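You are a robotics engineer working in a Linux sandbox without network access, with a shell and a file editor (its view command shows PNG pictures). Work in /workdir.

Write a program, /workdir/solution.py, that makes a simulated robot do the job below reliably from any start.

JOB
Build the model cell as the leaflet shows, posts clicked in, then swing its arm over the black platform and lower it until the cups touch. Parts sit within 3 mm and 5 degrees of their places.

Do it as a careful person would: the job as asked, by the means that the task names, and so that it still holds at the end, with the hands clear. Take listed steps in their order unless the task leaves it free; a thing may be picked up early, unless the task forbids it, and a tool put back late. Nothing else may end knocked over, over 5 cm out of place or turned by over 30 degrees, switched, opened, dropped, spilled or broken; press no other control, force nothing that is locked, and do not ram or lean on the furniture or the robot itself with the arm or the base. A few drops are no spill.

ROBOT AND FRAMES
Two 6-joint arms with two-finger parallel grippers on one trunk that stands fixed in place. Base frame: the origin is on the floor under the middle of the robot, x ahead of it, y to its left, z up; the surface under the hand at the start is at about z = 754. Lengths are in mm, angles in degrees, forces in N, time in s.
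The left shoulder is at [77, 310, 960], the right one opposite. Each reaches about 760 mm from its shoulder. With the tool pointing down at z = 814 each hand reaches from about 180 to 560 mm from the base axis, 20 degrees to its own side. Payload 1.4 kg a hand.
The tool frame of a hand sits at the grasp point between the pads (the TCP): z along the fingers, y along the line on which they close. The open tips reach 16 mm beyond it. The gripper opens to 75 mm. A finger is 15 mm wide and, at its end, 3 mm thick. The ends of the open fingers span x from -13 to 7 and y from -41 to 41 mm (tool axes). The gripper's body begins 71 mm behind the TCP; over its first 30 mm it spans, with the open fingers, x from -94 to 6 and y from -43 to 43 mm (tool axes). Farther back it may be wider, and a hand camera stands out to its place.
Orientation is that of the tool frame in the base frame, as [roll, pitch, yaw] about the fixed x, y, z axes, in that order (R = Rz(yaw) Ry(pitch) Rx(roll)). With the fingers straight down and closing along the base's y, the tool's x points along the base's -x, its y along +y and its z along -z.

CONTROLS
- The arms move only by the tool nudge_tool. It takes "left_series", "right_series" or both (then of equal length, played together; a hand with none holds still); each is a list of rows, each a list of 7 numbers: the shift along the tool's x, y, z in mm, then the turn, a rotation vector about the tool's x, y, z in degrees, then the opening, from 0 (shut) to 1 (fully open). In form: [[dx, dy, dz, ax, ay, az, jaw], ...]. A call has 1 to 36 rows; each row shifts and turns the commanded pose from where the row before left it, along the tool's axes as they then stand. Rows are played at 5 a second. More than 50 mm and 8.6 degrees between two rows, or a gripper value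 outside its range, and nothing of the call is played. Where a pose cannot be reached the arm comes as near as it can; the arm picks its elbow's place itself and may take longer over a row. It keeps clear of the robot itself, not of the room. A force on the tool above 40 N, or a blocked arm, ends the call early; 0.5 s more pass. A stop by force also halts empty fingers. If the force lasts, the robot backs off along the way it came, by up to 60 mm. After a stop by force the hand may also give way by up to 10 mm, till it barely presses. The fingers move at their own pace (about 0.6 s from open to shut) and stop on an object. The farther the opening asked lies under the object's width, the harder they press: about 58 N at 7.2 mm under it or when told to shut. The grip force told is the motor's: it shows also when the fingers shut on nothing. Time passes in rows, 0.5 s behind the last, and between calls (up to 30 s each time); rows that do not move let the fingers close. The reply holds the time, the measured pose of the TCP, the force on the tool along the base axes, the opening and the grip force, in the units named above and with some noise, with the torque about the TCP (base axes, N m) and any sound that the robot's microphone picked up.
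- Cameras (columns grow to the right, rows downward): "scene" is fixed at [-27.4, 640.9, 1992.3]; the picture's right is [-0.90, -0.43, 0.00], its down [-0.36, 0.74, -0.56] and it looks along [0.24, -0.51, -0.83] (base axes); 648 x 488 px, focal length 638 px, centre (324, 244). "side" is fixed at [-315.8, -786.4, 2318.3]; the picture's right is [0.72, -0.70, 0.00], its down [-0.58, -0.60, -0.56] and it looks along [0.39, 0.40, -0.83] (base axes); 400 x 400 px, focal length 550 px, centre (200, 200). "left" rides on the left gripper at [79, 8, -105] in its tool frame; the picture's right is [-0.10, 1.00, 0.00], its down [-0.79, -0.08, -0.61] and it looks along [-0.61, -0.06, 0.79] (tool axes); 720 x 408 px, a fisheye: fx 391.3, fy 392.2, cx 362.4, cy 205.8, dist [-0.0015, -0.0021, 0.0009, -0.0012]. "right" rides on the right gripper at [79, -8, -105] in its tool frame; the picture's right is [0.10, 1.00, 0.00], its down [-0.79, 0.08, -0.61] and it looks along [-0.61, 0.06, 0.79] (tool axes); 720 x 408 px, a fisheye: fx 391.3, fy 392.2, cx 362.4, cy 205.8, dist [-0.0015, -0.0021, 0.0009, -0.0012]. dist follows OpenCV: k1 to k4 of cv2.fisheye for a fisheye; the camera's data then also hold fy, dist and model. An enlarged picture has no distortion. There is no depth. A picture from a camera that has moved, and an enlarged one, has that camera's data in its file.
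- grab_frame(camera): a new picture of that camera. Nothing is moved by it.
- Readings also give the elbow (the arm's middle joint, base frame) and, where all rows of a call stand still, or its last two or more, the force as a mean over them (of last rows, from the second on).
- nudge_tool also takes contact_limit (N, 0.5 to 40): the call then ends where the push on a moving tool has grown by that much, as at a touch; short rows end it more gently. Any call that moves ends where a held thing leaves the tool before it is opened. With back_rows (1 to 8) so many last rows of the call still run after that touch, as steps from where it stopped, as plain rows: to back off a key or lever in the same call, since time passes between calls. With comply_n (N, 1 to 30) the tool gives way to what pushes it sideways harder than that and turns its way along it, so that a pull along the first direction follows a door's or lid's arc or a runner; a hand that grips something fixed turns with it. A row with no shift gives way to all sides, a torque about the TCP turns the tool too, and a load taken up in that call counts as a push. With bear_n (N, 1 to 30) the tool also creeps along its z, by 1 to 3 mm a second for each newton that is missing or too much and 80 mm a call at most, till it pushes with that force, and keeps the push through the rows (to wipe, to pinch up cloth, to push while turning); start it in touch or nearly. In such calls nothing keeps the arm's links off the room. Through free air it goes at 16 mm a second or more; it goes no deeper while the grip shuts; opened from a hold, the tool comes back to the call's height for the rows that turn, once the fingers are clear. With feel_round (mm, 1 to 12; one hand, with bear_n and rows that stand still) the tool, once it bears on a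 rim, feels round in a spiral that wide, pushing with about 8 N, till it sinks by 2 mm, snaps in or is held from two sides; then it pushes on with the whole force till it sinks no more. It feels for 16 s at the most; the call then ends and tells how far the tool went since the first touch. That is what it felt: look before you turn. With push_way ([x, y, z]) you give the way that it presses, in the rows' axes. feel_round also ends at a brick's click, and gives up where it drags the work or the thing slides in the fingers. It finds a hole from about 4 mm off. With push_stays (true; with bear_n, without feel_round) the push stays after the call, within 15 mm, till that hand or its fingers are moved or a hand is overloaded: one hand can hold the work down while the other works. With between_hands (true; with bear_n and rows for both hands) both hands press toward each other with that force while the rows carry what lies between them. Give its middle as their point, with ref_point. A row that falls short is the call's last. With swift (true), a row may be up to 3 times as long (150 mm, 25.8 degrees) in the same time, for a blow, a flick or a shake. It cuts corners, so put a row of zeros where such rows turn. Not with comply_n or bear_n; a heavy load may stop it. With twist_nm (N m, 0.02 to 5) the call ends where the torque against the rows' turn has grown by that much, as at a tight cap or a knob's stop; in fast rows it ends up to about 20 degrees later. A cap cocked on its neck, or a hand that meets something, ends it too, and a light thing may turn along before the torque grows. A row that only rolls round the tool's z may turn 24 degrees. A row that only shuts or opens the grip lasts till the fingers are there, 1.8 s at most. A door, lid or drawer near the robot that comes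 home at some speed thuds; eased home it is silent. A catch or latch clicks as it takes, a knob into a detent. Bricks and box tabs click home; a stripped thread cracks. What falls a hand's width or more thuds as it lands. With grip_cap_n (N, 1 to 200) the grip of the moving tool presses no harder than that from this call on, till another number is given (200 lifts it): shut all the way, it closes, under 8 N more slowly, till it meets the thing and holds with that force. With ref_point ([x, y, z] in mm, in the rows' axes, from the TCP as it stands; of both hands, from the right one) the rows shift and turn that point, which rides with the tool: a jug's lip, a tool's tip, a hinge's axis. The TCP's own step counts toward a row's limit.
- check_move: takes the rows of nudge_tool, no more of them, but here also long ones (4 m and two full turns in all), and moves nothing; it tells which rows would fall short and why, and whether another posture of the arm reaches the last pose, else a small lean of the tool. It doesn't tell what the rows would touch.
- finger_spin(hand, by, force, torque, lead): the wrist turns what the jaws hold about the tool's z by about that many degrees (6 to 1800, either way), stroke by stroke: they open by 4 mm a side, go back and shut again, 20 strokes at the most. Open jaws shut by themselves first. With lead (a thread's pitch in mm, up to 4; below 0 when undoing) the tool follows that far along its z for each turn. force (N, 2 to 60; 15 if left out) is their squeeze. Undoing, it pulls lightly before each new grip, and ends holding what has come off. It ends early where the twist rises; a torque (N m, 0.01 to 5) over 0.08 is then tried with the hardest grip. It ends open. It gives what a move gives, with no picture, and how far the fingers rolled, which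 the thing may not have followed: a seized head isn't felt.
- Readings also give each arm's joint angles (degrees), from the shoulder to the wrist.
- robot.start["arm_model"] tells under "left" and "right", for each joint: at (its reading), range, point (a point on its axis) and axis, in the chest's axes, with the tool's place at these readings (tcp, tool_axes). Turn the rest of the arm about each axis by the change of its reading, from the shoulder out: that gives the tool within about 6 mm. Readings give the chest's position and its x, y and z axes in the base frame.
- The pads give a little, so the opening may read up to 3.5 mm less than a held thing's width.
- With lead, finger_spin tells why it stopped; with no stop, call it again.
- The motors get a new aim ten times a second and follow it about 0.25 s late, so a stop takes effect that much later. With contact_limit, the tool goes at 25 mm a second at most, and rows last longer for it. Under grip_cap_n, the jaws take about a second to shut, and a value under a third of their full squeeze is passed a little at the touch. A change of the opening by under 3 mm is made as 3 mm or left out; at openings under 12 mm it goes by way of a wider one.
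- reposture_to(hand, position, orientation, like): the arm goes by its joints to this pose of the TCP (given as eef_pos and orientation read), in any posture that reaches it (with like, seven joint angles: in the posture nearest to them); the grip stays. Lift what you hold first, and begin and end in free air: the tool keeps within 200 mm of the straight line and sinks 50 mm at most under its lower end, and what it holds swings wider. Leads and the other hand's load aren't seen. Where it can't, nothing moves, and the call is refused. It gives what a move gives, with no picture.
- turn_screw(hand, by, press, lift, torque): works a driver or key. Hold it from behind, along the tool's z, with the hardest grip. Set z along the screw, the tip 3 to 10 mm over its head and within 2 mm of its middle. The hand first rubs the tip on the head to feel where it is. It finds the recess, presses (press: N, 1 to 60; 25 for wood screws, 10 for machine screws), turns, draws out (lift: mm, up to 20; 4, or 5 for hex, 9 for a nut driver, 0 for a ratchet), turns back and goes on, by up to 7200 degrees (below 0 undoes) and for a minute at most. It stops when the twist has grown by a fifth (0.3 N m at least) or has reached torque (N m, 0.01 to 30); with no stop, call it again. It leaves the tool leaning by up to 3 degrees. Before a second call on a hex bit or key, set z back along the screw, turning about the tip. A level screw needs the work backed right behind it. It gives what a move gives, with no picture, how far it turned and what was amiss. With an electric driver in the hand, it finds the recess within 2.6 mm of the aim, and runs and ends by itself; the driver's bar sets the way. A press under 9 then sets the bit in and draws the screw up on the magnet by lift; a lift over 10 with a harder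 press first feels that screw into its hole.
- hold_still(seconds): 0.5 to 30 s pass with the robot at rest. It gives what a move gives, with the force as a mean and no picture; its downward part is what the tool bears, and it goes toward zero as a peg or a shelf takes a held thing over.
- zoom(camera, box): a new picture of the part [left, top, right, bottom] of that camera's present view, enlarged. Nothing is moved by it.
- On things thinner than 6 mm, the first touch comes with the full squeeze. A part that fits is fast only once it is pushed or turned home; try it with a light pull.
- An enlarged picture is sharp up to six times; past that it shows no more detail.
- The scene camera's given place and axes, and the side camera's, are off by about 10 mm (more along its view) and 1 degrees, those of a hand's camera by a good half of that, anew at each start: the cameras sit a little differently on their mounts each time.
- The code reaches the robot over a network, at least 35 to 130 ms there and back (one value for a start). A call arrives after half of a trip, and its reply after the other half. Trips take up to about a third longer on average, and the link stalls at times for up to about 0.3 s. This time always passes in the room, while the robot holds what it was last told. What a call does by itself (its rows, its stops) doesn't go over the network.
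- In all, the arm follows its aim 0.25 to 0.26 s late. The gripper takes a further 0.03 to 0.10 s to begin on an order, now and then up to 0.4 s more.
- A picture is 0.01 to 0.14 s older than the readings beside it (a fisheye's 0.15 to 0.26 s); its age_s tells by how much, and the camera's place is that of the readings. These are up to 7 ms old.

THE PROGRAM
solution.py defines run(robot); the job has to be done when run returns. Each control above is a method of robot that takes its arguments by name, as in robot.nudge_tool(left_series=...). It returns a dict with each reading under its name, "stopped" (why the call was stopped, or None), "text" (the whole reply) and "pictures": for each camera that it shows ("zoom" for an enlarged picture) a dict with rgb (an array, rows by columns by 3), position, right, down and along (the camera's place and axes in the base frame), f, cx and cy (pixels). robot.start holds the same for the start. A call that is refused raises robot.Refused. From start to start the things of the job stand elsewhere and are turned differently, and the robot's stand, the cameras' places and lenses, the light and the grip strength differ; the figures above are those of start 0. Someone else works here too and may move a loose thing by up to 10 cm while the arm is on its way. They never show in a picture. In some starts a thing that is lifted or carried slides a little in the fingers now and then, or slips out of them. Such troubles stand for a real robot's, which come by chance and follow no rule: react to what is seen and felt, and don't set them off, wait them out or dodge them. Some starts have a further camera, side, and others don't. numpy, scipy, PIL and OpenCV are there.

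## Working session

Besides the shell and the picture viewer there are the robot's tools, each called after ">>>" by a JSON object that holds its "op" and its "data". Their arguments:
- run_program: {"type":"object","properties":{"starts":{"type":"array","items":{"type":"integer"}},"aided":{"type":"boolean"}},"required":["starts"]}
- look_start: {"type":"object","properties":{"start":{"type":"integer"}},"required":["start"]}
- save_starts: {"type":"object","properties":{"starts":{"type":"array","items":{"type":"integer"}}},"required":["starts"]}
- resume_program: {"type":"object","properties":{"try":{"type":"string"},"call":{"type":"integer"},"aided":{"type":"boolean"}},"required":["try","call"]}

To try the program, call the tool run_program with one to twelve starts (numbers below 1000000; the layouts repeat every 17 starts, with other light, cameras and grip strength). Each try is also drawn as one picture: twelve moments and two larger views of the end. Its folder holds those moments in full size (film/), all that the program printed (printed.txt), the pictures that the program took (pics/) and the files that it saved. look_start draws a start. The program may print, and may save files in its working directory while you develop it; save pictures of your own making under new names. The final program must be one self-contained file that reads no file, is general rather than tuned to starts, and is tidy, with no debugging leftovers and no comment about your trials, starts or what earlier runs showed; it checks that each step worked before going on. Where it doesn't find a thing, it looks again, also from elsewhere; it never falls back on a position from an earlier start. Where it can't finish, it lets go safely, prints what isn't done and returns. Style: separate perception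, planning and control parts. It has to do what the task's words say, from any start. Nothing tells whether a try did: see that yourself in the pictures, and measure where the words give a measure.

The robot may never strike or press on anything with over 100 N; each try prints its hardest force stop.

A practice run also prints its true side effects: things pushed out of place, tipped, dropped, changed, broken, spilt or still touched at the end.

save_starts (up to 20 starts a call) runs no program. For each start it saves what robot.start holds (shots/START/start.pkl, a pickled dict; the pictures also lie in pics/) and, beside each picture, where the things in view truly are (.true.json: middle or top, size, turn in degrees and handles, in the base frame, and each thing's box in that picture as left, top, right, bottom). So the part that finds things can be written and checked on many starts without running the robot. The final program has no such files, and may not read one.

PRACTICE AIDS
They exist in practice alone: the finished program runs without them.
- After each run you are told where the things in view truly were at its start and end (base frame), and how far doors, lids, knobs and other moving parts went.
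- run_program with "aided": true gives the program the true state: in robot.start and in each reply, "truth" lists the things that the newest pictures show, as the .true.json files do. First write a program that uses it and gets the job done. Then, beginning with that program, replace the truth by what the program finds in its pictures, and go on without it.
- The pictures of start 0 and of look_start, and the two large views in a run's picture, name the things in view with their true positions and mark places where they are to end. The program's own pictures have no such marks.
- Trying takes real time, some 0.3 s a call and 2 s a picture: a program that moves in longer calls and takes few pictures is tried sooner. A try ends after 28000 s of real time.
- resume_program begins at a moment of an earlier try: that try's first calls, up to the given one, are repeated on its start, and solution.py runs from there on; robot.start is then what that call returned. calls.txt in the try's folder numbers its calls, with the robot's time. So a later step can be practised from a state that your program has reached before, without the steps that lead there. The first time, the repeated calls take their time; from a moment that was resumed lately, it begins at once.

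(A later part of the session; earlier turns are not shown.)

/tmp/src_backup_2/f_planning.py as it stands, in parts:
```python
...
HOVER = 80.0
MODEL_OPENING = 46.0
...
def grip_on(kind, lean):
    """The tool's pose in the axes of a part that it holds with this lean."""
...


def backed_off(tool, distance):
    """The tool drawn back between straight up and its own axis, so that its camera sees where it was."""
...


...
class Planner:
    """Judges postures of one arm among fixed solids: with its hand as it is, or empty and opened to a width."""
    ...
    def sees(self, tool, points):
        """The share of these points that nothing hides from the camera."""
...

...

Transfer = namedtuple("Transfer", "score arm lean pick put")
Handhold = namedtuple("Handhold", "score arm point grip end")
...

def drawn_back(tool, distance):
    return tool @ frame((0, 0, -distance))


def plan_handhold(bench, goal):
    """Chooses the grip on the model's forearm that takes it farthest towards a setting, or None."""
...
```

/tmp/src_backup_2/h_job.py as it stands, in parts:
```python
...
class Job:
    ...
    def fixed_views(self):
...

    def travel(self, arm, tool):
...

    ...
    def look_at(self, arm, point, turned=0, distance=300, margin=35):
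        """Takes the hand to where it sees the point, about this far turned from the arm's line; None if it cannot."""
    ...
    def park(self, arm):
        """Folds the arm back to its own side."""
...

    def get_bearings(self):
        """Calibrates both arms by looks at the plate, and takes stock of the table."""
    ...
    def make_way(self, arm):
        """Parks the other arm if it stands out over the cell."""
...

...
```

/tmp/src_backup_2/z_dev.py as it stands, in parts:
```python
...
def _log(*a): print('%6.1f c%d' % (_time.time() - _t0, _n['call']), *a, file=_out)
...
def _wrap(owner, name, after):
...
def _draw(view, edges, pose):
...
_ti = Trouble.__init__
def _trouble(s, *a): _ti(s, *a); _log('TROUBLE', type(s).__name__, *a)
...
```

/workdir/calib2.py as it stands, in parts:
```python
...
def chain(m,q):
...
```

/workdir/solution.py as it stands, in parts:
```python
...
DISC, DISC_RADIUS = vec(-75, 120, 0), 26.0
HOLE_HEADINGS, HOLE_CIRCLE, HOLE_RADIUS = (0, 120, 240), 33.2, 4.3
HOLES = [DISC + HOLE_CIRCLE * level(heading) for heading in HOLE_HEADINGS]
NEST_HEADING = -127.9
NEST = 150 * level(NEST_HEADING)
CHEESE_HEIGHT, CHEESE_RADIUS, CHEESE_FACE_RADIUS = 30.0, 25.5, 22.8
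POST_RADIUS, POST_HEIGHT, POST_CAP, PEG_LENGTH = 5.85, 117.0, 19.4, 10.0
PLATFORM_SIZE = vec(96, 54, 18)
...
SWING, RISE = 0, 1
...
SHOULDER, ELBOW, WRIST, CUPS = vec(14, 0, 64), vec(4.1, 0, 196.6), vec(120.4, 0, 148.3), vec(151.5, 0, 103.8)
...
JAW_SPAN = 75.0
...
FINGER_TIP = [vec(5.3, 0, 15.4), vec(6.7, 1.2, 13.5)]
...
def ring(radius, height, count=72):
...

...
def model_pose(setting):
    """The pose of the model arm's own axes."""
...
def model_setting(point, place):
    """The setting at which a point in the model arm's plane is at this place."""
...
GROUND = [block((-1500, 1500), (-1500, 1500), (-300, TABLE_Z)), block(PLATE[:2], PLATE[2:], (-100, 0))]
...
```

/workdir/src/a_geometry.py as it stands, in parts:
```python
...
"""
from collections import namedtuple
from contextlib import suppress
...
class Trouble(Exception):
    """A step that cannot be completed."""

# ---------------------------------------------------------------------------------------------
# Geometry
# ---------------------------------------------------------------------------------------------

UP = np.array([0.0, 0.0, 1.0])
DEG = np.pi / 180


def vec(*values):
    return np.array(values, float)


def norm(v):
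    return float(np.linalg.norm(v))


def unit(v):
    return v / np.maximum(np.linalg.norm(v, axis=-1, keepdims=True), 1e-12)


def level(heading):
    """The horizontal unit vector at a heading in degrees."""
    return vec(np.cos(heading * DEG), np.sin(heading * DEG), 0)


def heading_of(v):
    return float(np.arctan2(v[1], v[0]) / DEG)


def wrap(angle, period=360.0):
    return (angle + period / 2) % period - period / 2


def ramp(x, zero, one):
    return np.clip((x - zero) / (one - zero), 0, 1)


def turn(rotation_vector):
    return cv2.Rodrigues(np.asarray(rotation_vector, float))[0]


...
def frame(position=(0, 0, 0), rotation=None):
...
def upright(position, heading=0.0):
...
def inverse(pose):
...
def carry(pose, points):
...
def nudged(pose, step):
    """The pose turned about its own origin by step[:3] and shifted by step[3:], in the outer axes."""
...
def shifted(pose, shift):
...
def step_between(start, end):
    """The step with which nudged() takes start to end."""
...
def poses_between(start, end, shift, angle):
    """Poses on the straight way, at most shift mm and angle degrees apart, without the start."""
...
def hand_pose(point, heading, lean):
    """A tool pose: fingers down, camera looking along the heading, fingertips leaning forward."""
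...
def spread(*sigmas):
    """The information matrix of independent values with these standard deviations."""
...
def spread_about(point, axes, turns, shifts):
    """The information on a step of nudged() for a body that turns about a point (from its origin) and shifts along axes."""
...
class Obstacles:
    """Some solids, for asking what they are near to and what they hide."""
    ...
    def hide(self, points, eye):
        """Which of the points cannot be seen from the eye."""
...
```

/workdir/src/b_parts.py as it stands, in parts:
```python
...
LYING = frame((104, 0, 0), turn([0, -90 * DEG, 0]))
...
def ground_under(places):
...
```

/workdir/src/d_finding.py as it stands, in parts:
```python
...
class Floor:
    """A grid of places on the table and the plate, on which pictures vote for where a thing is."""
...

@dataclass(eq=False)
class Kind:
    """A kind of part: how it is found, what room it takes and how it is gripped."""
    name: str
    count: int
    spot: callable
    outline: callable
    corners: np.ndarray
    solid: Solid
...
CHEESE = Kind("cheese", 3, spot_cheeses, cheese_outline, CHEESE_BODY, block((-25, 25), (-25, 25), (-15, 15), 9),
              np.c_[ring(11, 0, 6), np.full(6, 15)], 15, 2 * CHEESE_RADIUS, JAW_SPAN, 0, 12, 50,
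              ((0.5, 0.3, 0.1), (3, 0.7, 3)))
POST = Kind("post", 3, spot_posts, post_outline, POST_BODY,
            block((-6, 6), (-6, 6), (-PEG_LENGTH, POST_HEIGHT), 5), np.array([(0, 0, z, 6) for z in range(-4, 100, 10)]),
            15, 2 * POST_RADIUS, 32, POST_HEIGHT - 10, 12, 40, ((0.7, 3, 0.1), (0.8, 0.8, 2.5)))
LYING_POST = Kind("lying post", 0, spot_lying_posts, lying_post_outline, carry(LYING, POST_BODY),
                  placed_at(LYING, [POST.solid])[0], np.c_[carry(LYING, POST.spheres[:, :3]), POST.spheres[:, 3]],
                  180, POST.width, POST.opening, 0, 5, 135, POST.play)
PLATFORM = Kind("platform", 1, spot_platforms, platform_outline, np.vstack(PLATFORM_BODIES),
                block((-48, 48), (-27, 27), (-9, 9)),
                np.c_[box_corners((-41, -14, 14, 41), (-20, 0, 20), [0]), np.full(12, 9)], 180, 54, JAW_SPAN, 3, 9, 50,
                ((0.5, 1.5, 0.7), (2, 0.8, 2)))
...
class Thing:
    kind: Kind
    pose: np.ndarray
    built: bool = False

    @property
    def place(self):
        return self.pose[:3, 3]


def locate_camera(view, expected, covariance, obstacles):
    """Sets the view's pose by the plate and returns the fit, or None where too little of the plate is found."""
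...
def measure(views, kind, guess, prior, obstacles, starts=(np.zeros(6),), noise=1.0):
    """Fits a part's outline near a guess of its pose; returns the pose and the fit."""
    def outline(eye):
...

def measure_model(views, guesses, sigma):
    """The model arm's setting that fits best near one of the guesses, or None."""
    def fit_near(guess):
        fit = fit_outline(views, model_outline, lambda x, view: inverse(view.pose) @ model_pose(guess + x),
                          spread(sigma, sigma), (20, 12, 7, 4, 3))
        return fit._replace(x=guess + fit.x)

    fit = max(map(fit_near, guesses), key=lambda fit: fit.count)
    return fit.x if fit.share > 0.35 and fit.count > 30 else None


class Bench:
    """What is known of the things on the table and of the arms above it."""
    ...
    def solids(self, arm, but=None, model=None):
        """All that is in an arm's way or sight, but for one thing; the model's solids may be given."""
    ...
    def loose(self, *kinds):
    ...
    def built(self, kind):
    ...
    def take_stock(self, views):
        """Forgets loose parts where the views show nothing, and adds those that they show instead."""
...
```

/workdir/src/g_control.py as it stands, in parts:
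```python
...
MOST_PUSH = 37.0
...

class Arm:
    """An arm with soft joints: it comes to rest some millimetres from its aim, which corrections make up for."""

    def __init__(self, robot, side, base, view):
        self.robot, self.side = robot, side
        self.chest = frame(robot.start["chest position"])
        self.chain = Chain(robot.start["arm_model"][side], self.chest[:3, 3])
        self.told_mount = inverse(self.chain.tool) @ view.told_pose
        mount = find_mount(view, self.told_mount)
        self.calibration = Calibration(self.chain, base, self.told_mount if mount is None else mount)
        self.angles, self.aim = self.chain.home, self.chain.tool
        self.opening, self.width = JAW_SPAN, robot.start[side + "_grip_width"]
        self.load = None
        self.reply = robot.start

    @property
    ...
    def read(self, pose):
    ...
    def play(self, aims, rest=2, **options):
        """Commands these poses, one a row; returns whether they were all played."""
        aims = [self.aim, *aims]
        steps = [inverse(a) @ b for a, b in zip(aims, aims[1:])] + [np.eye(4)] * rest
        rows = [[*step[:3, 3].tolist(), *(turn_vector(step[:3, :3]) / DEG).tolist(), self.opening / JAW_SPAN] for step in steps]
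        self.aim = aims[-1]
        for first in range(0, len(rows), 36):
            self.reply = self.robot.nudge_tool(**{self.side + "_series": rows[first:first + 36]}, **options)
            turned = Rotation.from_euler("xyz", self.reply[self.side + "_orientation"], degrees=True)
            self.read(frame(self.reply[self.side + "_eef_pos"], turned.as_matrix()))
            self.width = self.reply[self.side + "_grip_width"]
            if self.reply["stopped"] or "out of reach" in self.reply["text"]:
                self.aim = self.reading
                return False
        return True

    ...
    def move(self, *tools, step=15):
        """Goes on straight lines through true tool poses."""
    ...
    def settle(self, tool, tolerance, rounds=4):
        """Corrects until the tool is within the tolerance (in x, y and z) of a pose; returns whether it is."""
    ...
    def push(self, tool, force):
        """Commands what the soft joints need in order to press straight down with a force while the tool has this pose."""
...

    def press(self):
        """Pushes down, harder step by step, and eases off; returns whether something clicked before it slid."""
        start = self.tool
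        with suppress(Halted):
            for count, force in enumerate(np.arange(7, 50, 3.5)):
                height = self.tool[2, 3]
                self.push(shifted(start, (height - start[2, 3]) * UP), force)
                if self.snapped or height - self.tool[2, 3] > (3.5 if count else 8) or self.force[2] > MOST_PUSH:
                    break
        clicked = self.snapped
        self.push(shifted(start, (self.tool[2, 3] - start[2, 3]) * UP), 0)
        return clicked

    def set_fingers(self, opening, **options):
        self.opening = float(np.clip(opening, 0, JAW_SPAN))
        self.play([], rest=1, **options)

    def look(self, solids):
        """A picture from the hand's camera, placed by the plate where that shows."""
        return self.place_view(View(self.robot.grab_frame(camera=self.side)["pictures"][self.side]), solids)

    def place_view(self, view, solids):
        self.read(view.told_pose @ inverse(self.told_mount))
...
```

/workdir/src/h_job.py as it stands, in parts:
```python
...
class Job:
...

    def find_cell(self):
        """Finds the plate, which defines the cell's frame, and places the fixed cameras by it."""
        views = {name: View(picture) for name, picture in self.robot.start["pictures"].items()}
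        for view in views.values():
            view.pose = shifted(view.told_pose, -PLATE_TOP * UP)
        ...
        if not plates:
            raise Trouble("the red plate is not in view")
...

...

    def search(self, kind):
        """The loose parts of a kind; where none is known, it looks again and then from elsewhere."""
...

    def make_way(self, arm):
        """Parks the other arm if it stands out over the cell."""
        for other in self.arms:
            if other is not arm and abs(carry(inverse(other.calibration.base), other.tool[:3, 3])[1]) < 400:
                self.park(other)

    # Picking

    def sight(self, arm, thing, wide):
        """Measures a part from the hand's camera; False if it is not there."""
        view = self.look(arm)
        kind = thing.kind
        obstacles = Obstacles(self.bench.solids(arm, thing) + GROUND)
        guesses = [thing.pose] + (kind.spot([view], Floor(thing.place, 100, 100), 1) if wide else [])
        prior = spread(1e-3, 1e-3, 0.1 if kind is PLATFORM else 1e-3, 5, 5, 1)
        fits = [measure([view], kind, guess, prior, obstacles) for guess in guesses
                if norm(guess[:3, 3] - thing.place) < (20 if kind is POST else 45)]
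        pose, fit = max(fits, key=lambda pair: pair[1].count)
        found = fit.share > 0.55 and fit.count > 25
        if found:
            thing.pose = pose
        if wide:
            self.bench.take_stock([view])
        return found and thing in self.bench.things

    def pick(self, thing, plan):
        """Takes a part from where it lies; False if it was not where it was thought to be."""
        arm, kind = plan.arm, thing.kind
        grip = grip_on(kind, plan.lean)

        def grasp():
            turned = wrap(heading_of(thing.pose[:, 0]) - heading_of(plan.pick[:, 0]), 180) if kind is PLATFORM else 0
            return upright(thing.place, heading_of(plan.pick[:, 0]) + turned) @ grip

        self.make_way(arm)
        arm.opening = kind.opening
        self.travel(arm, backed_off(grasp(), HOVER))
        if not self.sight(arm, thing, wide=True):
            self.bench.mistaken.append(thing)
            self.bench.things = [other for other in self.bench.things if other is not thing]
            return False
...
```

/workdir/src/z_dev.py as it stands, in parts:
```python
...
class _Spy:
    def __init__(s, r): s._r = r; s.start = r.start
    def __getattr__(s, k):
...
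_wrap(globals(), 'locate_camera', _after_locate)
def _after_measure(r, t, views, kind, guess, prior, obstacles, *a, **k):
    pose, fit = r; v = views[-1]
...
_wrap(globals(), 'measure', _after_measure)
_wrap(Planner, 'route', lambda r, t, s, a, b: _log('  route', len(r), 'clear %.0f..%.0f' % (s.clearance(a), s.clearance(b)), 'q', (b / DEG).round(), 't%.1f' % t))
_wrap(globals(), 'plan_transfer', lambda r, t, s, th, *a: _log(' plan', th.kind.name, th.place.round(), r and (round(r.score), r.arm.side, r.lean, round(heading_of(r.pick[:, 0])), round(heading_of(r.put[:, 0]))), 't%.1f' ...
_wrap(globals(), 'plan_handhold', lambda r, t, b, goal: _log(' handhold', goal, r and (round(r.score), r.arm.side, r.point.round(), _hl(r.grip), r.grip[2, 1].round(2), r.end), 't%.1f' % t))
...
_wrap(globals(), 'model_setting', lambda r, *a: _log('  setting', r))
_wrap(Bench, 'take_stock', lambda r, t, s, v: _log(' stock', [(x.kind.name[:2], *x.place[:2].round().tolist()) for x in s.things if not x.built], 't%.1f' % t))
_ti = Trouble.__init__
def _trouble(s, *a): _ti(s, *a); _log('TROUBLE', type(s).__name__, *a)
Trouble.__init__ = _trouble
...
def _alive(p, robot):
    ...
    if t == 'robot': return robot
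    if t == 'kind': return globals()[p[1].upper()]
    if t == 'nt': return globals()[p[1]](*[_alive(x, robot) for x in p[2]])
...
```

```bash
cd /workdir && python3 - <<'P'
def sub(path, old, new):
    s=open(path).read(); assert old in s, (path, old); open(path,'w').write(s.replace(old,new,1))
def between(path, first, last, new):
    s=open(path).read(); a=s.index(first); b=s.index(last,a) if last else len(s); open(path,'w').write(s[:a]+new+s[b:])
D='src/d_finding.py'
between(D,'def measure_model','def measure_model','''def measure_resting(views, thing, obstacles, wide):
    """Where a part now rests, or None; a wide search also tries the likeliest spot around it."""
    kind = thing.kind
    spin = 0.1 if kind.period == 180 else 1e-3
    guesses = [thing.pose] + [pose for pose in (kind.spot(views, Floor(thing.place, 160, 160), 2) if wide else ())
                              if norm((pose[:3, 3] - thing.place)[:2]) < (20 if kind is POST else 45)]
    pose, fit = max((measure(views, kind, guess, spread(1e-3, 1e-3, spin, 5, 5, 1), obstacles) for guess in guesses),
                    key=lambda pair: pair[1].count)
    if fit.share < 0.85 and kind is not POST:
        starts = [np.r_[0, 0, 0, share * unit(views[0].pose[:3, 3] - pose[:3, 3])] for share in (0, 15, 35, 70)]
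        askew = measure(views, kind, pose, spread(0.12, 0.12, spin, 10, 10, 15), obstacles, starts)
        if askew[1].share > max(fit.share + 0.15, 0.65):
            pose, fit = askew
    return pose if fit.share > 0.55 and fit.count > 20 else None


def measure_held(view, kind, guess, obstacles):
    """Where a part sits between the pads, which may have let it slide or turn, or None."""
    pivot, axes = kind.hold * guess[:3, 2], guess[:3, :3]
    pose, fit = measure([view], kind, guess, spread_about(pivot, axes, *kind.play), obstacles)
    turns = [angle * DEG * axes[:, 1] for angle in (0, 8, -8, 18, -18, 30, -30)]
    slid = measure([view], kind, guess, spread_about(pivot, axes, (0.7, 12, 0.7), (6, 0.8, 6)), obstacles,
                   [np.r_[turned, pivot - turn(turned) @ pivot] for turned in turns])
    if slid[1].count > 1.2 * fit.count + 5:
        pose, fit = slid
    return pose if fit.share > 0.3 else None


''')
F='src/f_planning.py'
between(F,'Transfer = namedtuple','def drawn_back','''Choice = namedtuple("Choice", "score pose")
Transfer = namedtuple("Transfer", "score arm lean pose")
Handhold = namedtuple("Handhold", "score arm point grip end")


def best_turn(arm, planner, kind, pose, grip, way, watched):
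    """Of the poses that a part's symmetry allows, the one with the most room and the best sight on a way, or None."""
    choices = []
    for angle in np.arange(0, 360, kind.period):
        part = pose @ upright((0, 0, 0), angle)
        tools = way(part @ grip)
        turned = abs(wrap(heading_of(np.cross(tools[0][:3, 1], UP)) - heading_of(pose[:3, 3] - arm.foot)))
        room = planner.room(tools) if turned < 118 else None
        if room is not None and room > 2:
            sight = planner.sees(tools[1], carry(part, watched))
            choices.append(Choice(30 * np.log(min(room, 30)) - turned / 10 + 40 * sight, part))
    return max(choices, key=lambda choice: choice.score, default=None)


def plan_put(arm, planner, kind, grip, goal, approach):
    return best_turn(arm, planner, kind, goal, grip, lambda tool: [
        tool, shifted(tool, approach), shifted(tool, kind.lift * UP)], kind.spheres[:, :3])


def plan_pick(arm, planner, thing, grip):
    return best_turn(arm, planner, thing.kind, thing.pose, grip, lambda tool: [
        tool, backed_off(tool, HOVER), backed_off(tool, HOVER / 2), shifted(tool, thing.kind.lift * UP)], thing.kind.corners)


def plan_transfer(bench, thing, goal, approach):
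    """Chooses the arm, the lean and the heading that suit both taking a part and putting it at the goal, or None."""
    carried = POST if thing.kind is LYING_POST else thing.kind
    plans = []
    for arm in bench.arms:
        planner = Planner(arm, bench.solids(arm, thing), thing.kind.opening)
        for lean in (0, 10, 20, 30, 40, -10, -20):
            put = plan_put(arm, planner, carried, grip_on(carried, lean), goal, approach)
            pick = put and plan_pick(arm, planner, thing, grip_on(thing.kind, lean))
            if pick:
                plans.append(Transfer(pick.score + put.score - abs(lean - 5) / 2, arm, lean, pick.pose))
    return max(plans, key=lambda plan: plan.score, default=None)


''')
G='src/g_control.py'
between(G,'@dataclass\nclass Load','class Arm','''@dataclass
class Load:
    """A held part, with its pose in the tool's axes."""
    kind: Kind
    pose: np.ndarray


''')
between(G,'    @property\n    def snapped','    @property\n    def reading','')
sub(G,'        self.load = None\n','        self.load = None\n        self.clicked = False\n')
sub(G,'''            if self.reply["stopped"] or''','''            self.clicked |= bool(re.search(r"^heard.*(snap|click)", self.reply["text"], re.MULTILINE))
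            if self.reply["stopped"] or''')
sub('src/a_geometry.py','from collections','import re\nfrom collections')
between(G,'    def press(self)','    def look(','''    def press(self):
        """Pushes down, harder step by step, until something clicks or slides, and eases off."""
        start = self.tool
        with suppress(Halted):
            for count, force in enumerate(np.arange(7, 50, 3.5)):
                height = self.tool[2, 3]
                self.push(shifted(start, (height - start[2, 3]) * UP), force)
                if self.clicked or height - self.tool[2, 3] > (3.5 if count else 8) or self.force[2] > MOST_PUSH:
                    break
        self.push(shifted(start, (self.tool[2, 3] - start[2, 3]) * UP), 0)

    def shut(self, force=200):
        self.opening = 0.0
        self.play([], rest=1, grip_cap_n=force)

    def release(self, opening):
        """Opens the fingers, at first only a little so that the hand comes to rest close to what it held."""
        for self.opening in sorted({min(self.width + 8, opening), opening}):
            self.play([], rest=1)
        self.load = None

''')
sub(G,'''    @property
    def reading(self):''','''    @property
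    def holding(self):
        return self.load is not None and self.width > self.load.kind.width - 6

    @property
    def reading(self):''')
H='src/h_job.py'
s=open(H).read()
keep=s[s.index('    def find_cell'):s.index('    def search(')]
open(H,'w').write('''# ---------------------------------------------------------------------------------------------
# Control: looking about
# ---------------------------------------------------------------------------------------------

PLATE_TOP = 754.0


class Lookout:
    """Takes the cameras where they are needed, and keeps the record of the bench true."""

    def __init__(self, robot):
        self.robot = robot
        self.bench = Bench()
        self.arms = self.bench.arms
        self.fixed = {}

'''+keep+'''    def make_way(self, arm):
        """Parks the other arm if it stands out over the cell."""
        for other in self.arms:
            if other is not arm and abs(carry(inverse(other.calibration.base), other.tool[:3, 3])[1]) < 400:
                self.park(other)

    def views_of(self, point, distance, turns):
        """Pictures of a point from the nearer hand, taken from several sides."""
        for arm in sorted(self.arms, key=lambda arm: norm(arm.foot - point)):
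            self.make_way(arm)
            views = [view for view in (self.look_at(arm, point, turned, distance) for turned in turns) if view]
            if views:
                return arm, views
        raise Trouble("no hand can look at a place")

    def search(self, *kinds):
        """The loose parts of these kinds; where none is known, it looks again and then from elsewhere."""
        if not self.bench.loose(*kinds):
            self.bench.take_stock(self.fixed_views())
        for turned, arm in product((0, 40), self.arms):
            if not self.bench.loose(*kinds):
                self.bench.mistaken.clear()
                self.make_way(arm)
            for bearing, distance in product((-70, -25, 20, 60), (280, 480)):
                if self.bench.loose(*kinds):
                    return self.bench.loose(*kinds)
                point = arm.foot * (1, 1, 0) + distance * level(-bearing * np.sign(arm.chain.points[0, 1]))
                view = self.look_at(arm, point, turned)
                self.bench.take_stock([view] if view else [])
        raise Trouble(f"no {kinds[0].name} is to be seen")

    def sight(self, arm, thing, views=None, wide=False):
        """Measures a resting part, by default in a new picture; False if it is not there."""
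        views = views or [self.look(arm)]
        pose = measure_resting(views, thing, Obstacles(self.bench.solids(arm, thing) + GROUND), wide)
        if pose is not None:
            thing.pose = pose
        if wide:
            self.bench.take_stock(views)
        return pose is not None and thing in self.bench.things

    def see_tool(self, view, arm):
        return view.pose @ inverse(arm.calibration.mount)

    def see_load(self, arm):
        """Measures the held part in a new picture and returns its pose in the cell."""
        load, view = arm.load, self.look(arm)
        if load.kind is not PLATFORM:
            view.hidden[:] = 0
        for hole in HOLES if load.kind is POST else ():
            view.hide(hole + ring(HOLE_RADIUS + 1, 0))
        tool = self.see_tool(view, arm)
        pose = measure_held(view, load.kind, tool @ load.pose, Obstacles(self.bench.solids(arm) + GROUND))
        if pose is None or not arm.holding:
            raise Trouble(f"the {load.kind.name} is not in the hand")
        load.pose = inverse(tool) @ pose
        return pose

    def see_model(self, views):
        """Measures the model arm's setting, searching its whole range where it is not as expected."""
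        everywhere = [vec(*setting) for setting in product(range(-20, 90, 10), range(0, 45, 10))]
        for guesses, sigma in (([self.bench.setting], 3), (everywhere, 6)):
            setting = measure_model(views, guesses, sigma)
            if setting is not None:
                self.bench.setting = setting
                return
        raise Trouble("the model arm is not to be seen")


''')
open('src/i_handling.py','w').write('''# ---------------------------------------------------------------------------------------------
# Control: handling the parts and the model arm
# ---------------------------------------------------------------------------------------------

LIGHT_GRIP = 1.5


class Handler(Lookout):
    def __init__(self, robot):
        super().__init__(robot)
        self.vacated = []

    def pick(self, thing, plan):
        """Takes a part from where it lies; False if it was not where it was thought to be."""
        arm, kind = plan.arm, thing.kind
        grip = grip_on(kind, plan.lean)

        def grasp(back=0):
            turned = heading_of((inverse(thing.pose) @ plan.pose)[:, 0])
            return backed_off(thing.pose @ upright((0, 0, 0), turned - wrap(turned, kind.period)) @ grip, back)

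        self.make_way(arm)
        arm.opening = kind.opening
        self.travel(arm, grasp(HOVER))
        if not self.sight(arm, thing, wide=True):
            self.bench.mistaken.append(thing)
            self.bench.things = [other for other in self.bench.things if other is not thing]
            return False
        planner = Planner(arm, self.bench.solids(arm, thing))
        if norm(grasp(HOVER)[:3, 3] - arm.tool[:3, 3]) > 50 or (planner.room([grasp(), grasp(HOVER / 2)]) or 0) < 2:
            return False
        arm.move(grasp(HOVER), grasp(42))
        before = thing.place
        if not self.sight(arm, thing) or norm(thing.place - before) > 6:
            arm.move(backed_off(arm.tool, 40))
            return False
        arm.move(grasp(25), grasp(8), grasp(3), grasp())
        arm.settle(grasp(), 1.5)
        arm.shut(LIGHT_GRIP if kind is LYING_POST else 200)
        if abs(arm.width - kind.width + 1.5) > 5:
            self.let_go(arm, kind)
            return False
        self.bench.things.remove(thing)
        self.vacated.append(thing)
        arm.load = Load(kind, shifted(inverse(grip), carry(inverse(arm.tool), grasp()[:3, 3]) * (1, 0, 1)))
        arm.move(shifted(arm.tool, kind.lift * UP), step=10)
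        if kind is LYING_POST:
            arm.shut()
            arm.load = Load(POST, arm.load.pose @ frame((0, 0, -LYING[0, 3])))
        self.see_load(arm)
        return True

    def fetch(self, find, goal, approach):
        """Picks up the nearest of the parts that find() gives, in a grip that suits the goal; returns the arm."""
        for _ in range(8):
            things = sorted(find(), key=lambda thing: (thing.kind is LYING_POST, norm(thing.place - goal[:3, 3])))
            plans = ((thing, plan_transfer(self.bench, thing, goal, approach)) for thing in things)
            thing, plan = next((pair for pair in plans if pair[1]), (None, None))
            if not plan:
                raise Trouble("no part for the next step can be reached")
            if self.pick(thing, plan):
                return plan.arm
        raise Trouble("no part for the next step could be picked up")

    def bring(self, arm, goal, approach, hover):
        """Carries the held part by way of one offset from the goal to another; returns the goal as it is turned."""
        kind = arm.load.kind
        put = plan_put(arm, Planner(arm, self.bench.solids(arm), kind.opening), kind, inverse(arm.load.pose), goal, approach)
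        if not put:
            raise Trouble(f"the {kind.name} cannot be put down as it is held")
        self.travel(arm, shifted(put.pose, approach) @ inverse(arm.load.pose))
        tool = shifted(put.pose, hover) @ inverse(self.see_load(arm)) @ arm.tool
        arm.move(nudged(tool, 0.2 * step_between(tool, arm.tool)), tool, step=6)
        arm.settle(tool, 3, rounds=1)
        return put.pose

    def sink(self, arm, see, goal, rock, done):
        """Sets what is seen down lightly, each time nearer to a goal just under its place, until it is done."""
        seen, clear = see(arm), 0.0
        for _ in range(16):
            miss, aimed = step_between(seen, goal), arm.aimed
            low = nudged(seen, miss * (0.7, 0.7, 0.7, 0.55, 0.55, 0)) @ inverse(seen) @ aimed
            low[2, 3] = arm.tool[2, 3] + miss[5]
            down = [shifted(low, height * UP) for height in (11, 8, 5.5, 3.5, 1.5, 0)]
            around = [shifted(low, rock * level(heading)) for heading in (0, 180, 90, 270) if rock]
            arm.move(shifted(aimed, clear * UP), *down, *around, low)
            seen, clear = see(arm), 7.0
            if done(seen[:3, 3]):
                return seen
        raise Trouble("a part does not go into its place")

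    def set_down(self, arm, goal, tolerance):
        """Sets the held part on a flat place, within a tolerance; returns the part."""
        goal = self.bring(arm, goal, 25 * UP, 10 * UP)
        seen = self.sink(arm, self.see_load, shifted(goal, -2 * UP), 0,
                         lambda place: norm((place - goal[:3, 3])[:2]) < tolerance)
        return self.leave(arm, shifted(goal, (seen - goal)[:3, 3] * (1, 1, 0)))

    def set_in_hole(self, arm, hole, outward):
        """Brings the held post to a hole from the side that is free, and lets its peg sink in."""
        goal = self.bring(arm, frame(hole), post_approach(outward), 17 * UP + 3.5 * outward)
        self.sink(arm, self.see_load, shifted(goal, 3 * UP), 3.5, lambda place: place[2] < 7)

    def let_go(self, arm, kind):
        arm.release(kind.opening)
        arm.move(shifted(arm.tool, min(kind.lift, 50) * UP))

    def leave(self, arm, pose):
        """Lets go of the held part at this pose, and returns it."""
        thing = Thing(arm.load.kind, pose)
        self.bench.things.append(thing)
        self.let_go(arm, thing.kind)
        return thing

    def free_places(self, kind):
        """Poses off the plate from which such parts were taken, and where nothing stands now."""
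        return [old.pose for old in reversed(self.vacated) if old.kind is kind and ground_under(old.place) < 0
                and all(norm((old.place - thing.place)[:2]) > (30 if kind is POST else 80) for thing in self.bench.things)]

    def put_back(self, arm):
        """Returns the held part to a free place, or else lowers it until it touches."""
        kind = arm.load.kind
        for pose in self.free_places(kind):
            with suppress(Trouble):
                if kind is not POST:
                    return self.set_down(arm, pose, 8)
                self.set_in_hole(arm, pose[:3, 3], 0 * UP)
                return self.leave(arm, pose)
            if not arm.holding:
                return None
        arm.play(poses_between(arm.aim, shifted(arm.aim, -200 * UP), 5, 4), contact_limit=6)
        return self.let_go(arm, kind)

    def press_cap(self, post):
        """Presses a post that stands in its hole with the shut fingertips; returns whether it clicked."""
        plan = plan_transfer(self.bench, post, post.pose, 30 * UP)
        if not plan:
            raise Trouble("a post cannot be reached")
        arm, cap = plan.arm, shifted(plan.pose, (POST_HEIGHT + 1.5) * UP)
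        tip = inverse(hand_pose((0, 0, 0), 0, plan.lean) @ frame((np.clip(0.4 * plan.lean, -4, 4), 0, -FINGER_TIP[0][2])))
        self.make_way(arm)
        arm.opening, arm.clicked = 0.0, False
        self.travel(arm, shifted(cap, 20 * UP) @ inverse(tip))
        self.sink(arm, lambda arm: self.see_tool(self.look(arm), arm) @ tip, shifted(cap, -4 * UP), 0,
                  lambda place: norm((place - cap[:3, 3])[:2]) < 1.3)
        arm.press()
        arm.move(shifted(arm.tool, 8 * UP), shifted(arm.tool, 25 * UP))
        return arm.clicked

    def steer(self, plan, joint):
        """Turns the gripped model arm to the plan's end; the command leads by as much as its friction takes."""
        arm, bench = plan.arm, self.bench
        pose = model_pose(bench.setting)
        grip, held = inverse(pose) @ arm.aimed, carry(inverse(arm.tool) @ pose, plan.point)
        way, command = np.sign(plan.end - bench.setting)[joint], bench.setting
        for _ in range(20):
            left = plan.end - bench.setting
            if left[joint] * way < 0.4 or norm(command - bench.setting) > 25:
                break
            step = np.clip(0.7 * left, -12, 12)
            step[joint] = way * max(way * step[joint], 0.7)
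            arm.move(*(model_pose(s) @ grip for s in np.linspace(command, command + step, 6)[1:]))
            command = command + step
            bench.setting = model_setting(plan.point, carry(arm.tool, held))

    def bear_down(self, arm):
        """Lowers the gripped model arm until it yields no more; returns whether it came to rest on something."""
        for _ in range(4):
            before = arm.tool
            arm.move(shifted(arm.aimed, -5 * UP), step=2)
            if before[2, 3] - arm.tool[2, 3] < 1.2:
                return True
        return False

    def turn_model(self, joint, goal):
        """Grips the model's forearm, takes it towards a setting and lets go; returns whether its cups were felt to land."""
        plan = plan_handhold(self.bench, goal)
        if not plan:
            raise Trouble("the model arm cannot be gripped")
        arm = plan.arm

        def grasp(back=0):
            return drawn_back(model_pose(self.bench.setting) @ plan.grip, back)

        self.make_way(arm)
        arm.opening = MODEL_OPENING
        self.travel(arm, grasp(HOVER))
        self.see_model([self.look(arm)])
        arm.move(grasp(40), grasp(10), grasp(3), grasp())
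        arm.settle(grasp(), 2)
        arm.shut()
        self.steer(plan, joint)
        landed = joint == RISE and self.bench.setting[RISE] < 3 and self.bear_down(arm)
        arm.push(arm.tool, 2 * landed)
        arm.release(MODEL_OPENING)
        arm.move(grasp(20), grasp(HOVER))
        self.see_model(self.views_of(carry(model_pose(self.bench.setting), WRIST), 250, [0])[1])
        return landed


''')
sub(F,'def plan_put','''def post_approach(outward):
    return 30 * UP + 16 * outward


def plan_put''')
open('src/j_job.py','w').write('''# ---------------------------------------------------------------------------------------------
# The job
# ---------------------------------------------------------------------------------------------

MOST_MISHAPS = 12
CHEESE_TOLERANCE = 1.8


class Job(Handler):
    """The leaflet's steps. Each does one piece of its work if any is left, and returns whether it is complete."""

    def __init__(self, robot):
        super().__init__(robot)
        self.stack_checked = False
        self.landed = False

    def check_stack(self):
        """Looks at the stack from two sides; a cheese that is out of place counts as loose, with those above it."""
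        arm, views = self.views_of(DISC + 40 * UP, 260, (-40, 40))
        sound = True
        for cheese in sorted(self.bench.built(CHEESE), key=lambda thing: thing.place[2]):
            if not self.sight(arm, cheese, views):
                self.bench.things.remove(cheese)
                sound = False
            cheese.built = sound = sound and norm((cheese.place - DISC)[:2]) < 2.6
        self.bench.take_stock(views)
        self.stack_checked = True

    def stack_cheeses(self):
        def strays():
            near = [cheese for cheese in self.bench.loose(CHEESE) if norm((cheese.place - DISC)[:2]) < 62]
            return sorted(near, key=lambda cheese: -cheese.place[2])

        layer = len(self.bench.built(CHEESE))
        if layer == CHEESE.count:
            if self.stack_checked:
                return True
            self.check_stack()
        elif len(strays()) > 1:
            for aside in self.free_places(CHEESE)[:1]:
                self.set_down(self.fetch(lambda: strays()[:1], aside, 25 * UP), aside, 8)
        else:
            goal = frame(DISC + (layer + 0.5) * CHEESE_HEIGHT * UP)
            arm = self.fetch(lambda: strays() or self.search(CHEESE), goal, 25 * UP)
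            self.stack_checked = False
            cheese = self.set_down(arm, goal, 1.0)
            cheese.built = self.sight(arm, cheese) and norm((cheese.place - goal[:3, 3]) / (1, 1, 3)) < CHEESE_TOLERANCE
        return False

    def fit_posts(self):
        for hole in HOLES:
            post = next((thing for thing in self.bench.things if thing.kind is POST and norm(thing.place - hole) < 6), None)
            if post is None:
                outward = unit(hole - DISC)
                arm = self.fetch(lambda: self.search(POST, LYING_POST), frame(hole), post_approach(outward))
                arm.clicked = False
                self.set_in_hole(arm, hole, outward)
                if not arm.clicked:
                    arm.press()
                self.leave(arm, frame(hole)).built = arm.clicked
                return False
            if not post.built:
                post.built = self.press_cap(post)
                if not post.built:
                    raise Trouble("a post does not click in")
        return True

    def seat_platform(self):
        if not self.bench.built(PLATFORM):
            seat = upright(NEST + PLATFORM_SIZE[2] / 2 * UP, NEST_HEADING + 90)
            arm = self.fetch(lambda: self.search(PLATFORM), seat, 30 * UP)
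            seat = self.bring(arm, seat, 30 * UP, 15 * UP)
            self.sink(arm, self.see_load, shifted(seat, -3 * UP), 3.5, lambda place: place[2] < seat[2, 3] + 2.5)
            arm.move(arm.tool)
            platform = self.leave(arm, seat)
            seen = self.sight(arm, platform)
            miss = step_between(platform.pose, seat)
            platform.built = seen and norm(miss[3:]) < 2.5 and norm(miss[:3]) < 3 * DEG
        return bool(self.bench.built(PLATFORM))

    def swing_arm(self):
        swing, rise = self.bench.setting
        if abs(swing) > 1.8:
            self.turn_model(SWING, vec(0, rise))
            self.landed = False
        return abs(self.bench.setting[SWING]) <= 1.8

    def lower_arm(self):
        if not self.landed or self.bench.setting[RISE] > 1.2:
            self.landed = self.turn_model(RISE, vec(0, min(0.5, self.bench.setting[RISE] - 1)))
            return False
        return True

    def free_hands(self):
        """Puts down what is still held; returns the places over which something was lost."""
        lost = []
        for arm in self.arms:
            if arm.holding:
                self.put_back(arm)
            if arm.load:
                lost.append(arm.tool[:3, 3] * (1, 1, 0))
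                arm.load = None
            if 3 < arm.width and arm.opening == 0:
                arm.release(min(arm.width + 24, JAW_SPAN))
        return lost

    def recover(self):
        """Frees the hands after a mishap and finds out what it has changed."""
        for place in self.free_hands():
            self.bench.take_stock(self.views_of(place, 320, (-30, 30))[1])
        if self.bench.built(CHEESE) and len(self.bench.built(POST)) < POST.count:
            self.check_stack()
        for arm in self.arms:
            self.park(arm)
        self.bench.take_stock(self.fixed_views())


def run(robot):
    job = Job(robot)
    steps = [("stack the cheeses", job.stack_cheeses), ("click the posts in", job.fit_posts),
             ("seat the platform", job.seat_platform), ("swing the arm", job.swing_arm), ("lower the arm", job.lower_arm)]
    left, mishaps = steps, []
    try:
        job.get_bearings()
        for _ in range(50):
            try:
                left = next((steps[k:] for k, (_, step) in enumerate(steps) if not step()), [])
            except (Trouble, robot.Refused) as mishap:
                mishaps.append(mishap)
                if len(mishaps) > MOST_MISHAPS:
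                    raise
                with suppress(Trouble):
                    job.recover()
            if not left:
                break
    except (Trouble, robot.Refused) as mishap:
        print("Stopped:", mishap)
    with suppress(Trouble, robot.Refused):
        job.free_hands()
    for arm in job.arms:
        with suppress(Trouble, robot.Refused):
            job.park(arm)
    print("Not done: " + ", ".join(name for name, _ in left) if left else "The cell is built and its arm is lowered.")
''')
Z='src/z_dev.py'
sub(Z,"round(heading_of(r.pick[:, 0])), round(heading_of(r.put[:, 0])))","round(heading_of(r.pose[:, 0])))")
between(Z,'def _after_measure','_wrap(Planner',"""def _truth(name, place):
    T = _n.get('truth') or []; T = T['things'] if isinstance(T, dict) else T
    for t in T:
        if t['name'] == 'model arm turret': _n['pivot'] = vec(*t['pivot'][:2], 754)
    if 'pivot' not in _n: return ''
    near = [(np.array(t['centre']) - _n['pivot'] - (55 * UP - 1 if name == 'post' else 0) * UP, t.get('yaw')) for t in T if name.split()[-1] in t['name']]
    return 'TRUE %s %s' % min(near, key=lambda p: norm(p[0] - place)) if near else ''
def _after_measure(r, t, views, kind, guess, prior, obstacles, *a, **k):
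    _n.setdefault('fits', []).append(r)
_wrap(globals(), 'measure', _after_measure)
def _report(what, pose, views, kind, guess, obstacles, **more):
    fits, _n['fits'] = _n['fits'], []; v = views[-1]; shown = pose if pose is not None else fits[0][0]
    _log('  ' + what, kind.name, pose is not None and pose[:3, 3].round(1), 'h%.0f' % heading_of(shown[:, 0]), 'tilt', (shown[:2, 2] / DEG).round(1), 'd', (step_between(guess, shown) / [DEG, DEG, DEG, 1, 1, 1]).round(1),
         *['%s%.2f/%d' % ('*' * (p is pose), f.share, f.count) for p, f in fits], _truth(kind.name, shown[:3, 3]))
    _rec.append(dict(what=what, call=_n['call'], kind=kind.name, calls=[x.picture.get('_call') for x in views], poses=[x.pose for x in views], guess=guess, result=pose, obstacles=vars(obstacles), hidden=[np.packbits(x.hidden) for x in views], **more))
    edges = [e._replace(points=carry(shown, e.points)) for e in kind.outline(carry(inverse(shown), v.pose[:3, 3]))] + getattr(v, 'plate', [])
    cv2.imwrite('fit_%03d.jpg' % _n['call'], _draw(v, edges, np.eye(4))[..., ::-1], [1, 80])
_wrap(globals(), 'measure_resting', lambda r, t, views, thing, ob, wide: _report('resting', r, views, thing.kind, thing.pose, ob, wide=wide))
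_wrap(globals(), 'measure_held', lambda r, t, view, kind, guess, ob: _report('held', r, [view], kind, guess, ob))
""")
sub(Z,"return globals()[p[1].upper()]","return globals()[p[1].upper().replace(' ', '_')]")
sub(Z,"s._r = r; s.start = r.start","s._r = r; s.start = r.start; _n['truth'] = r.start.get('truth'); _truth('x', UP)")
sub(Z,"_wrap(Bench, 'take_stock', lambda r, t, s, v: _log(' stock', [(x.kind.name[:2], *x.place[:2].round().tolist())","_wrap(Bench, 'take_stock', lambda r, t, s, v: _log(' stock', [(x.kind.name[:2], *x.place[:2].round().tolist())")
sub(Z,"def _trouble(s, *a): _ti(s, *a); _log('TROUBLE', type(s).__name__, *a)","def _trouble(s, *a): _ti(s, *a); _log('TROUBLE', type(s).__name__, *a); print('c%d' % _n['call'], *a)")
P
./build.sh && python3 -m pyflakes solution.py 2>/dev/null | head; cat > e7.py <<'P'

def experiment(job):
    job.get_bearings()
    arm = job.fetch(lambda: job.search(POST), frame(HOLES[1]), post_approach(unit(HOLES[1] - DISC)))
    job.travel(arm, shifted(arm.tool, vec(-70, -90, 10)))
    arm.opening = 30; arm.play([], rest=5)
    job.recover()
    _log('RECOVERED')
    job.bench.things = [t for t in job.bench.things if t.kind is not POST]
    arm = job.fetch(lambda: job.search(LYING_POST), frame(HOLES[1]), post_approach(unit(HOLES[1] - DISC)))
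    job.set_in_hole(arm, HOLES[1], unit(HOLES[1] - DISC))
    arm.press()
    job.leave(arm, frame(HOLES[1]))
P
./exp.sh e7.py
```

```text
2055 solution.py
 2068 11861 99500 solution.py
```

```bash
cd /workdir && ls && wc -l src/*.py && cat e7.py
```

```text
__pycache__
body.py
build.sh
calib0.py
calib1.py
calib2.py
dev.py
e1.py
e2.py
e3.py
e4.py
e5.py
e6.py
e7.py
exp.sh
fixedcams.pkl
geo.py
ideal.py
lib.py
mont.py
pics
poses.pkl
replay.py
runs
shots
solution.py
src
start0
t1.py
t10.py
t11.py
t12.py
t2.py
t20.py
t21.py
t22.py
t3.py
t30.py
t31.py
t32.py
t33.py
t4.py
t5.py
t6.py
t7.py
t8.py
t9.py
tr.py
v
  176 src/a_geometry.py
  124 src/b_parts.py
  337 src/c_vision.py
  301 src/d_finding.py
  118 src/e_kinematics.py
  205 src/f_planning.py
  175 src/g_control.py
  160 src/h_job.py
  200 src/i_handling.py
  143 src/j_job.py
  116 src/z_dev.py
 2055 total

def experiment(job):
    job.get_bearings()
    arm = job.fetch(lambda: job.search(POST), frame(HOLES[1]), post_approach(unit(HOLES[1] - DISC)))
    job.travel(arm, shifted(arm.tool, vec(-70, -90, 10)))
    arm.opening = 30; arm.play([], rest=5)
    job.recover()
    _log('RECOVERED')
    job.bench.things = [t for t in job.bench.things if t.kind is not POST]
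    arm = job.fetch(lambda: job.search(LYING_POST), frame(HOLES[1]), post_approach(unit(HOLES[1] - DISC)))
    job.set_in_hole(arm, HOLES[1], unit(HOLES[1] - DISC))
    arm.press()
    job.leave(arm, frame(HOLES[1]))
```

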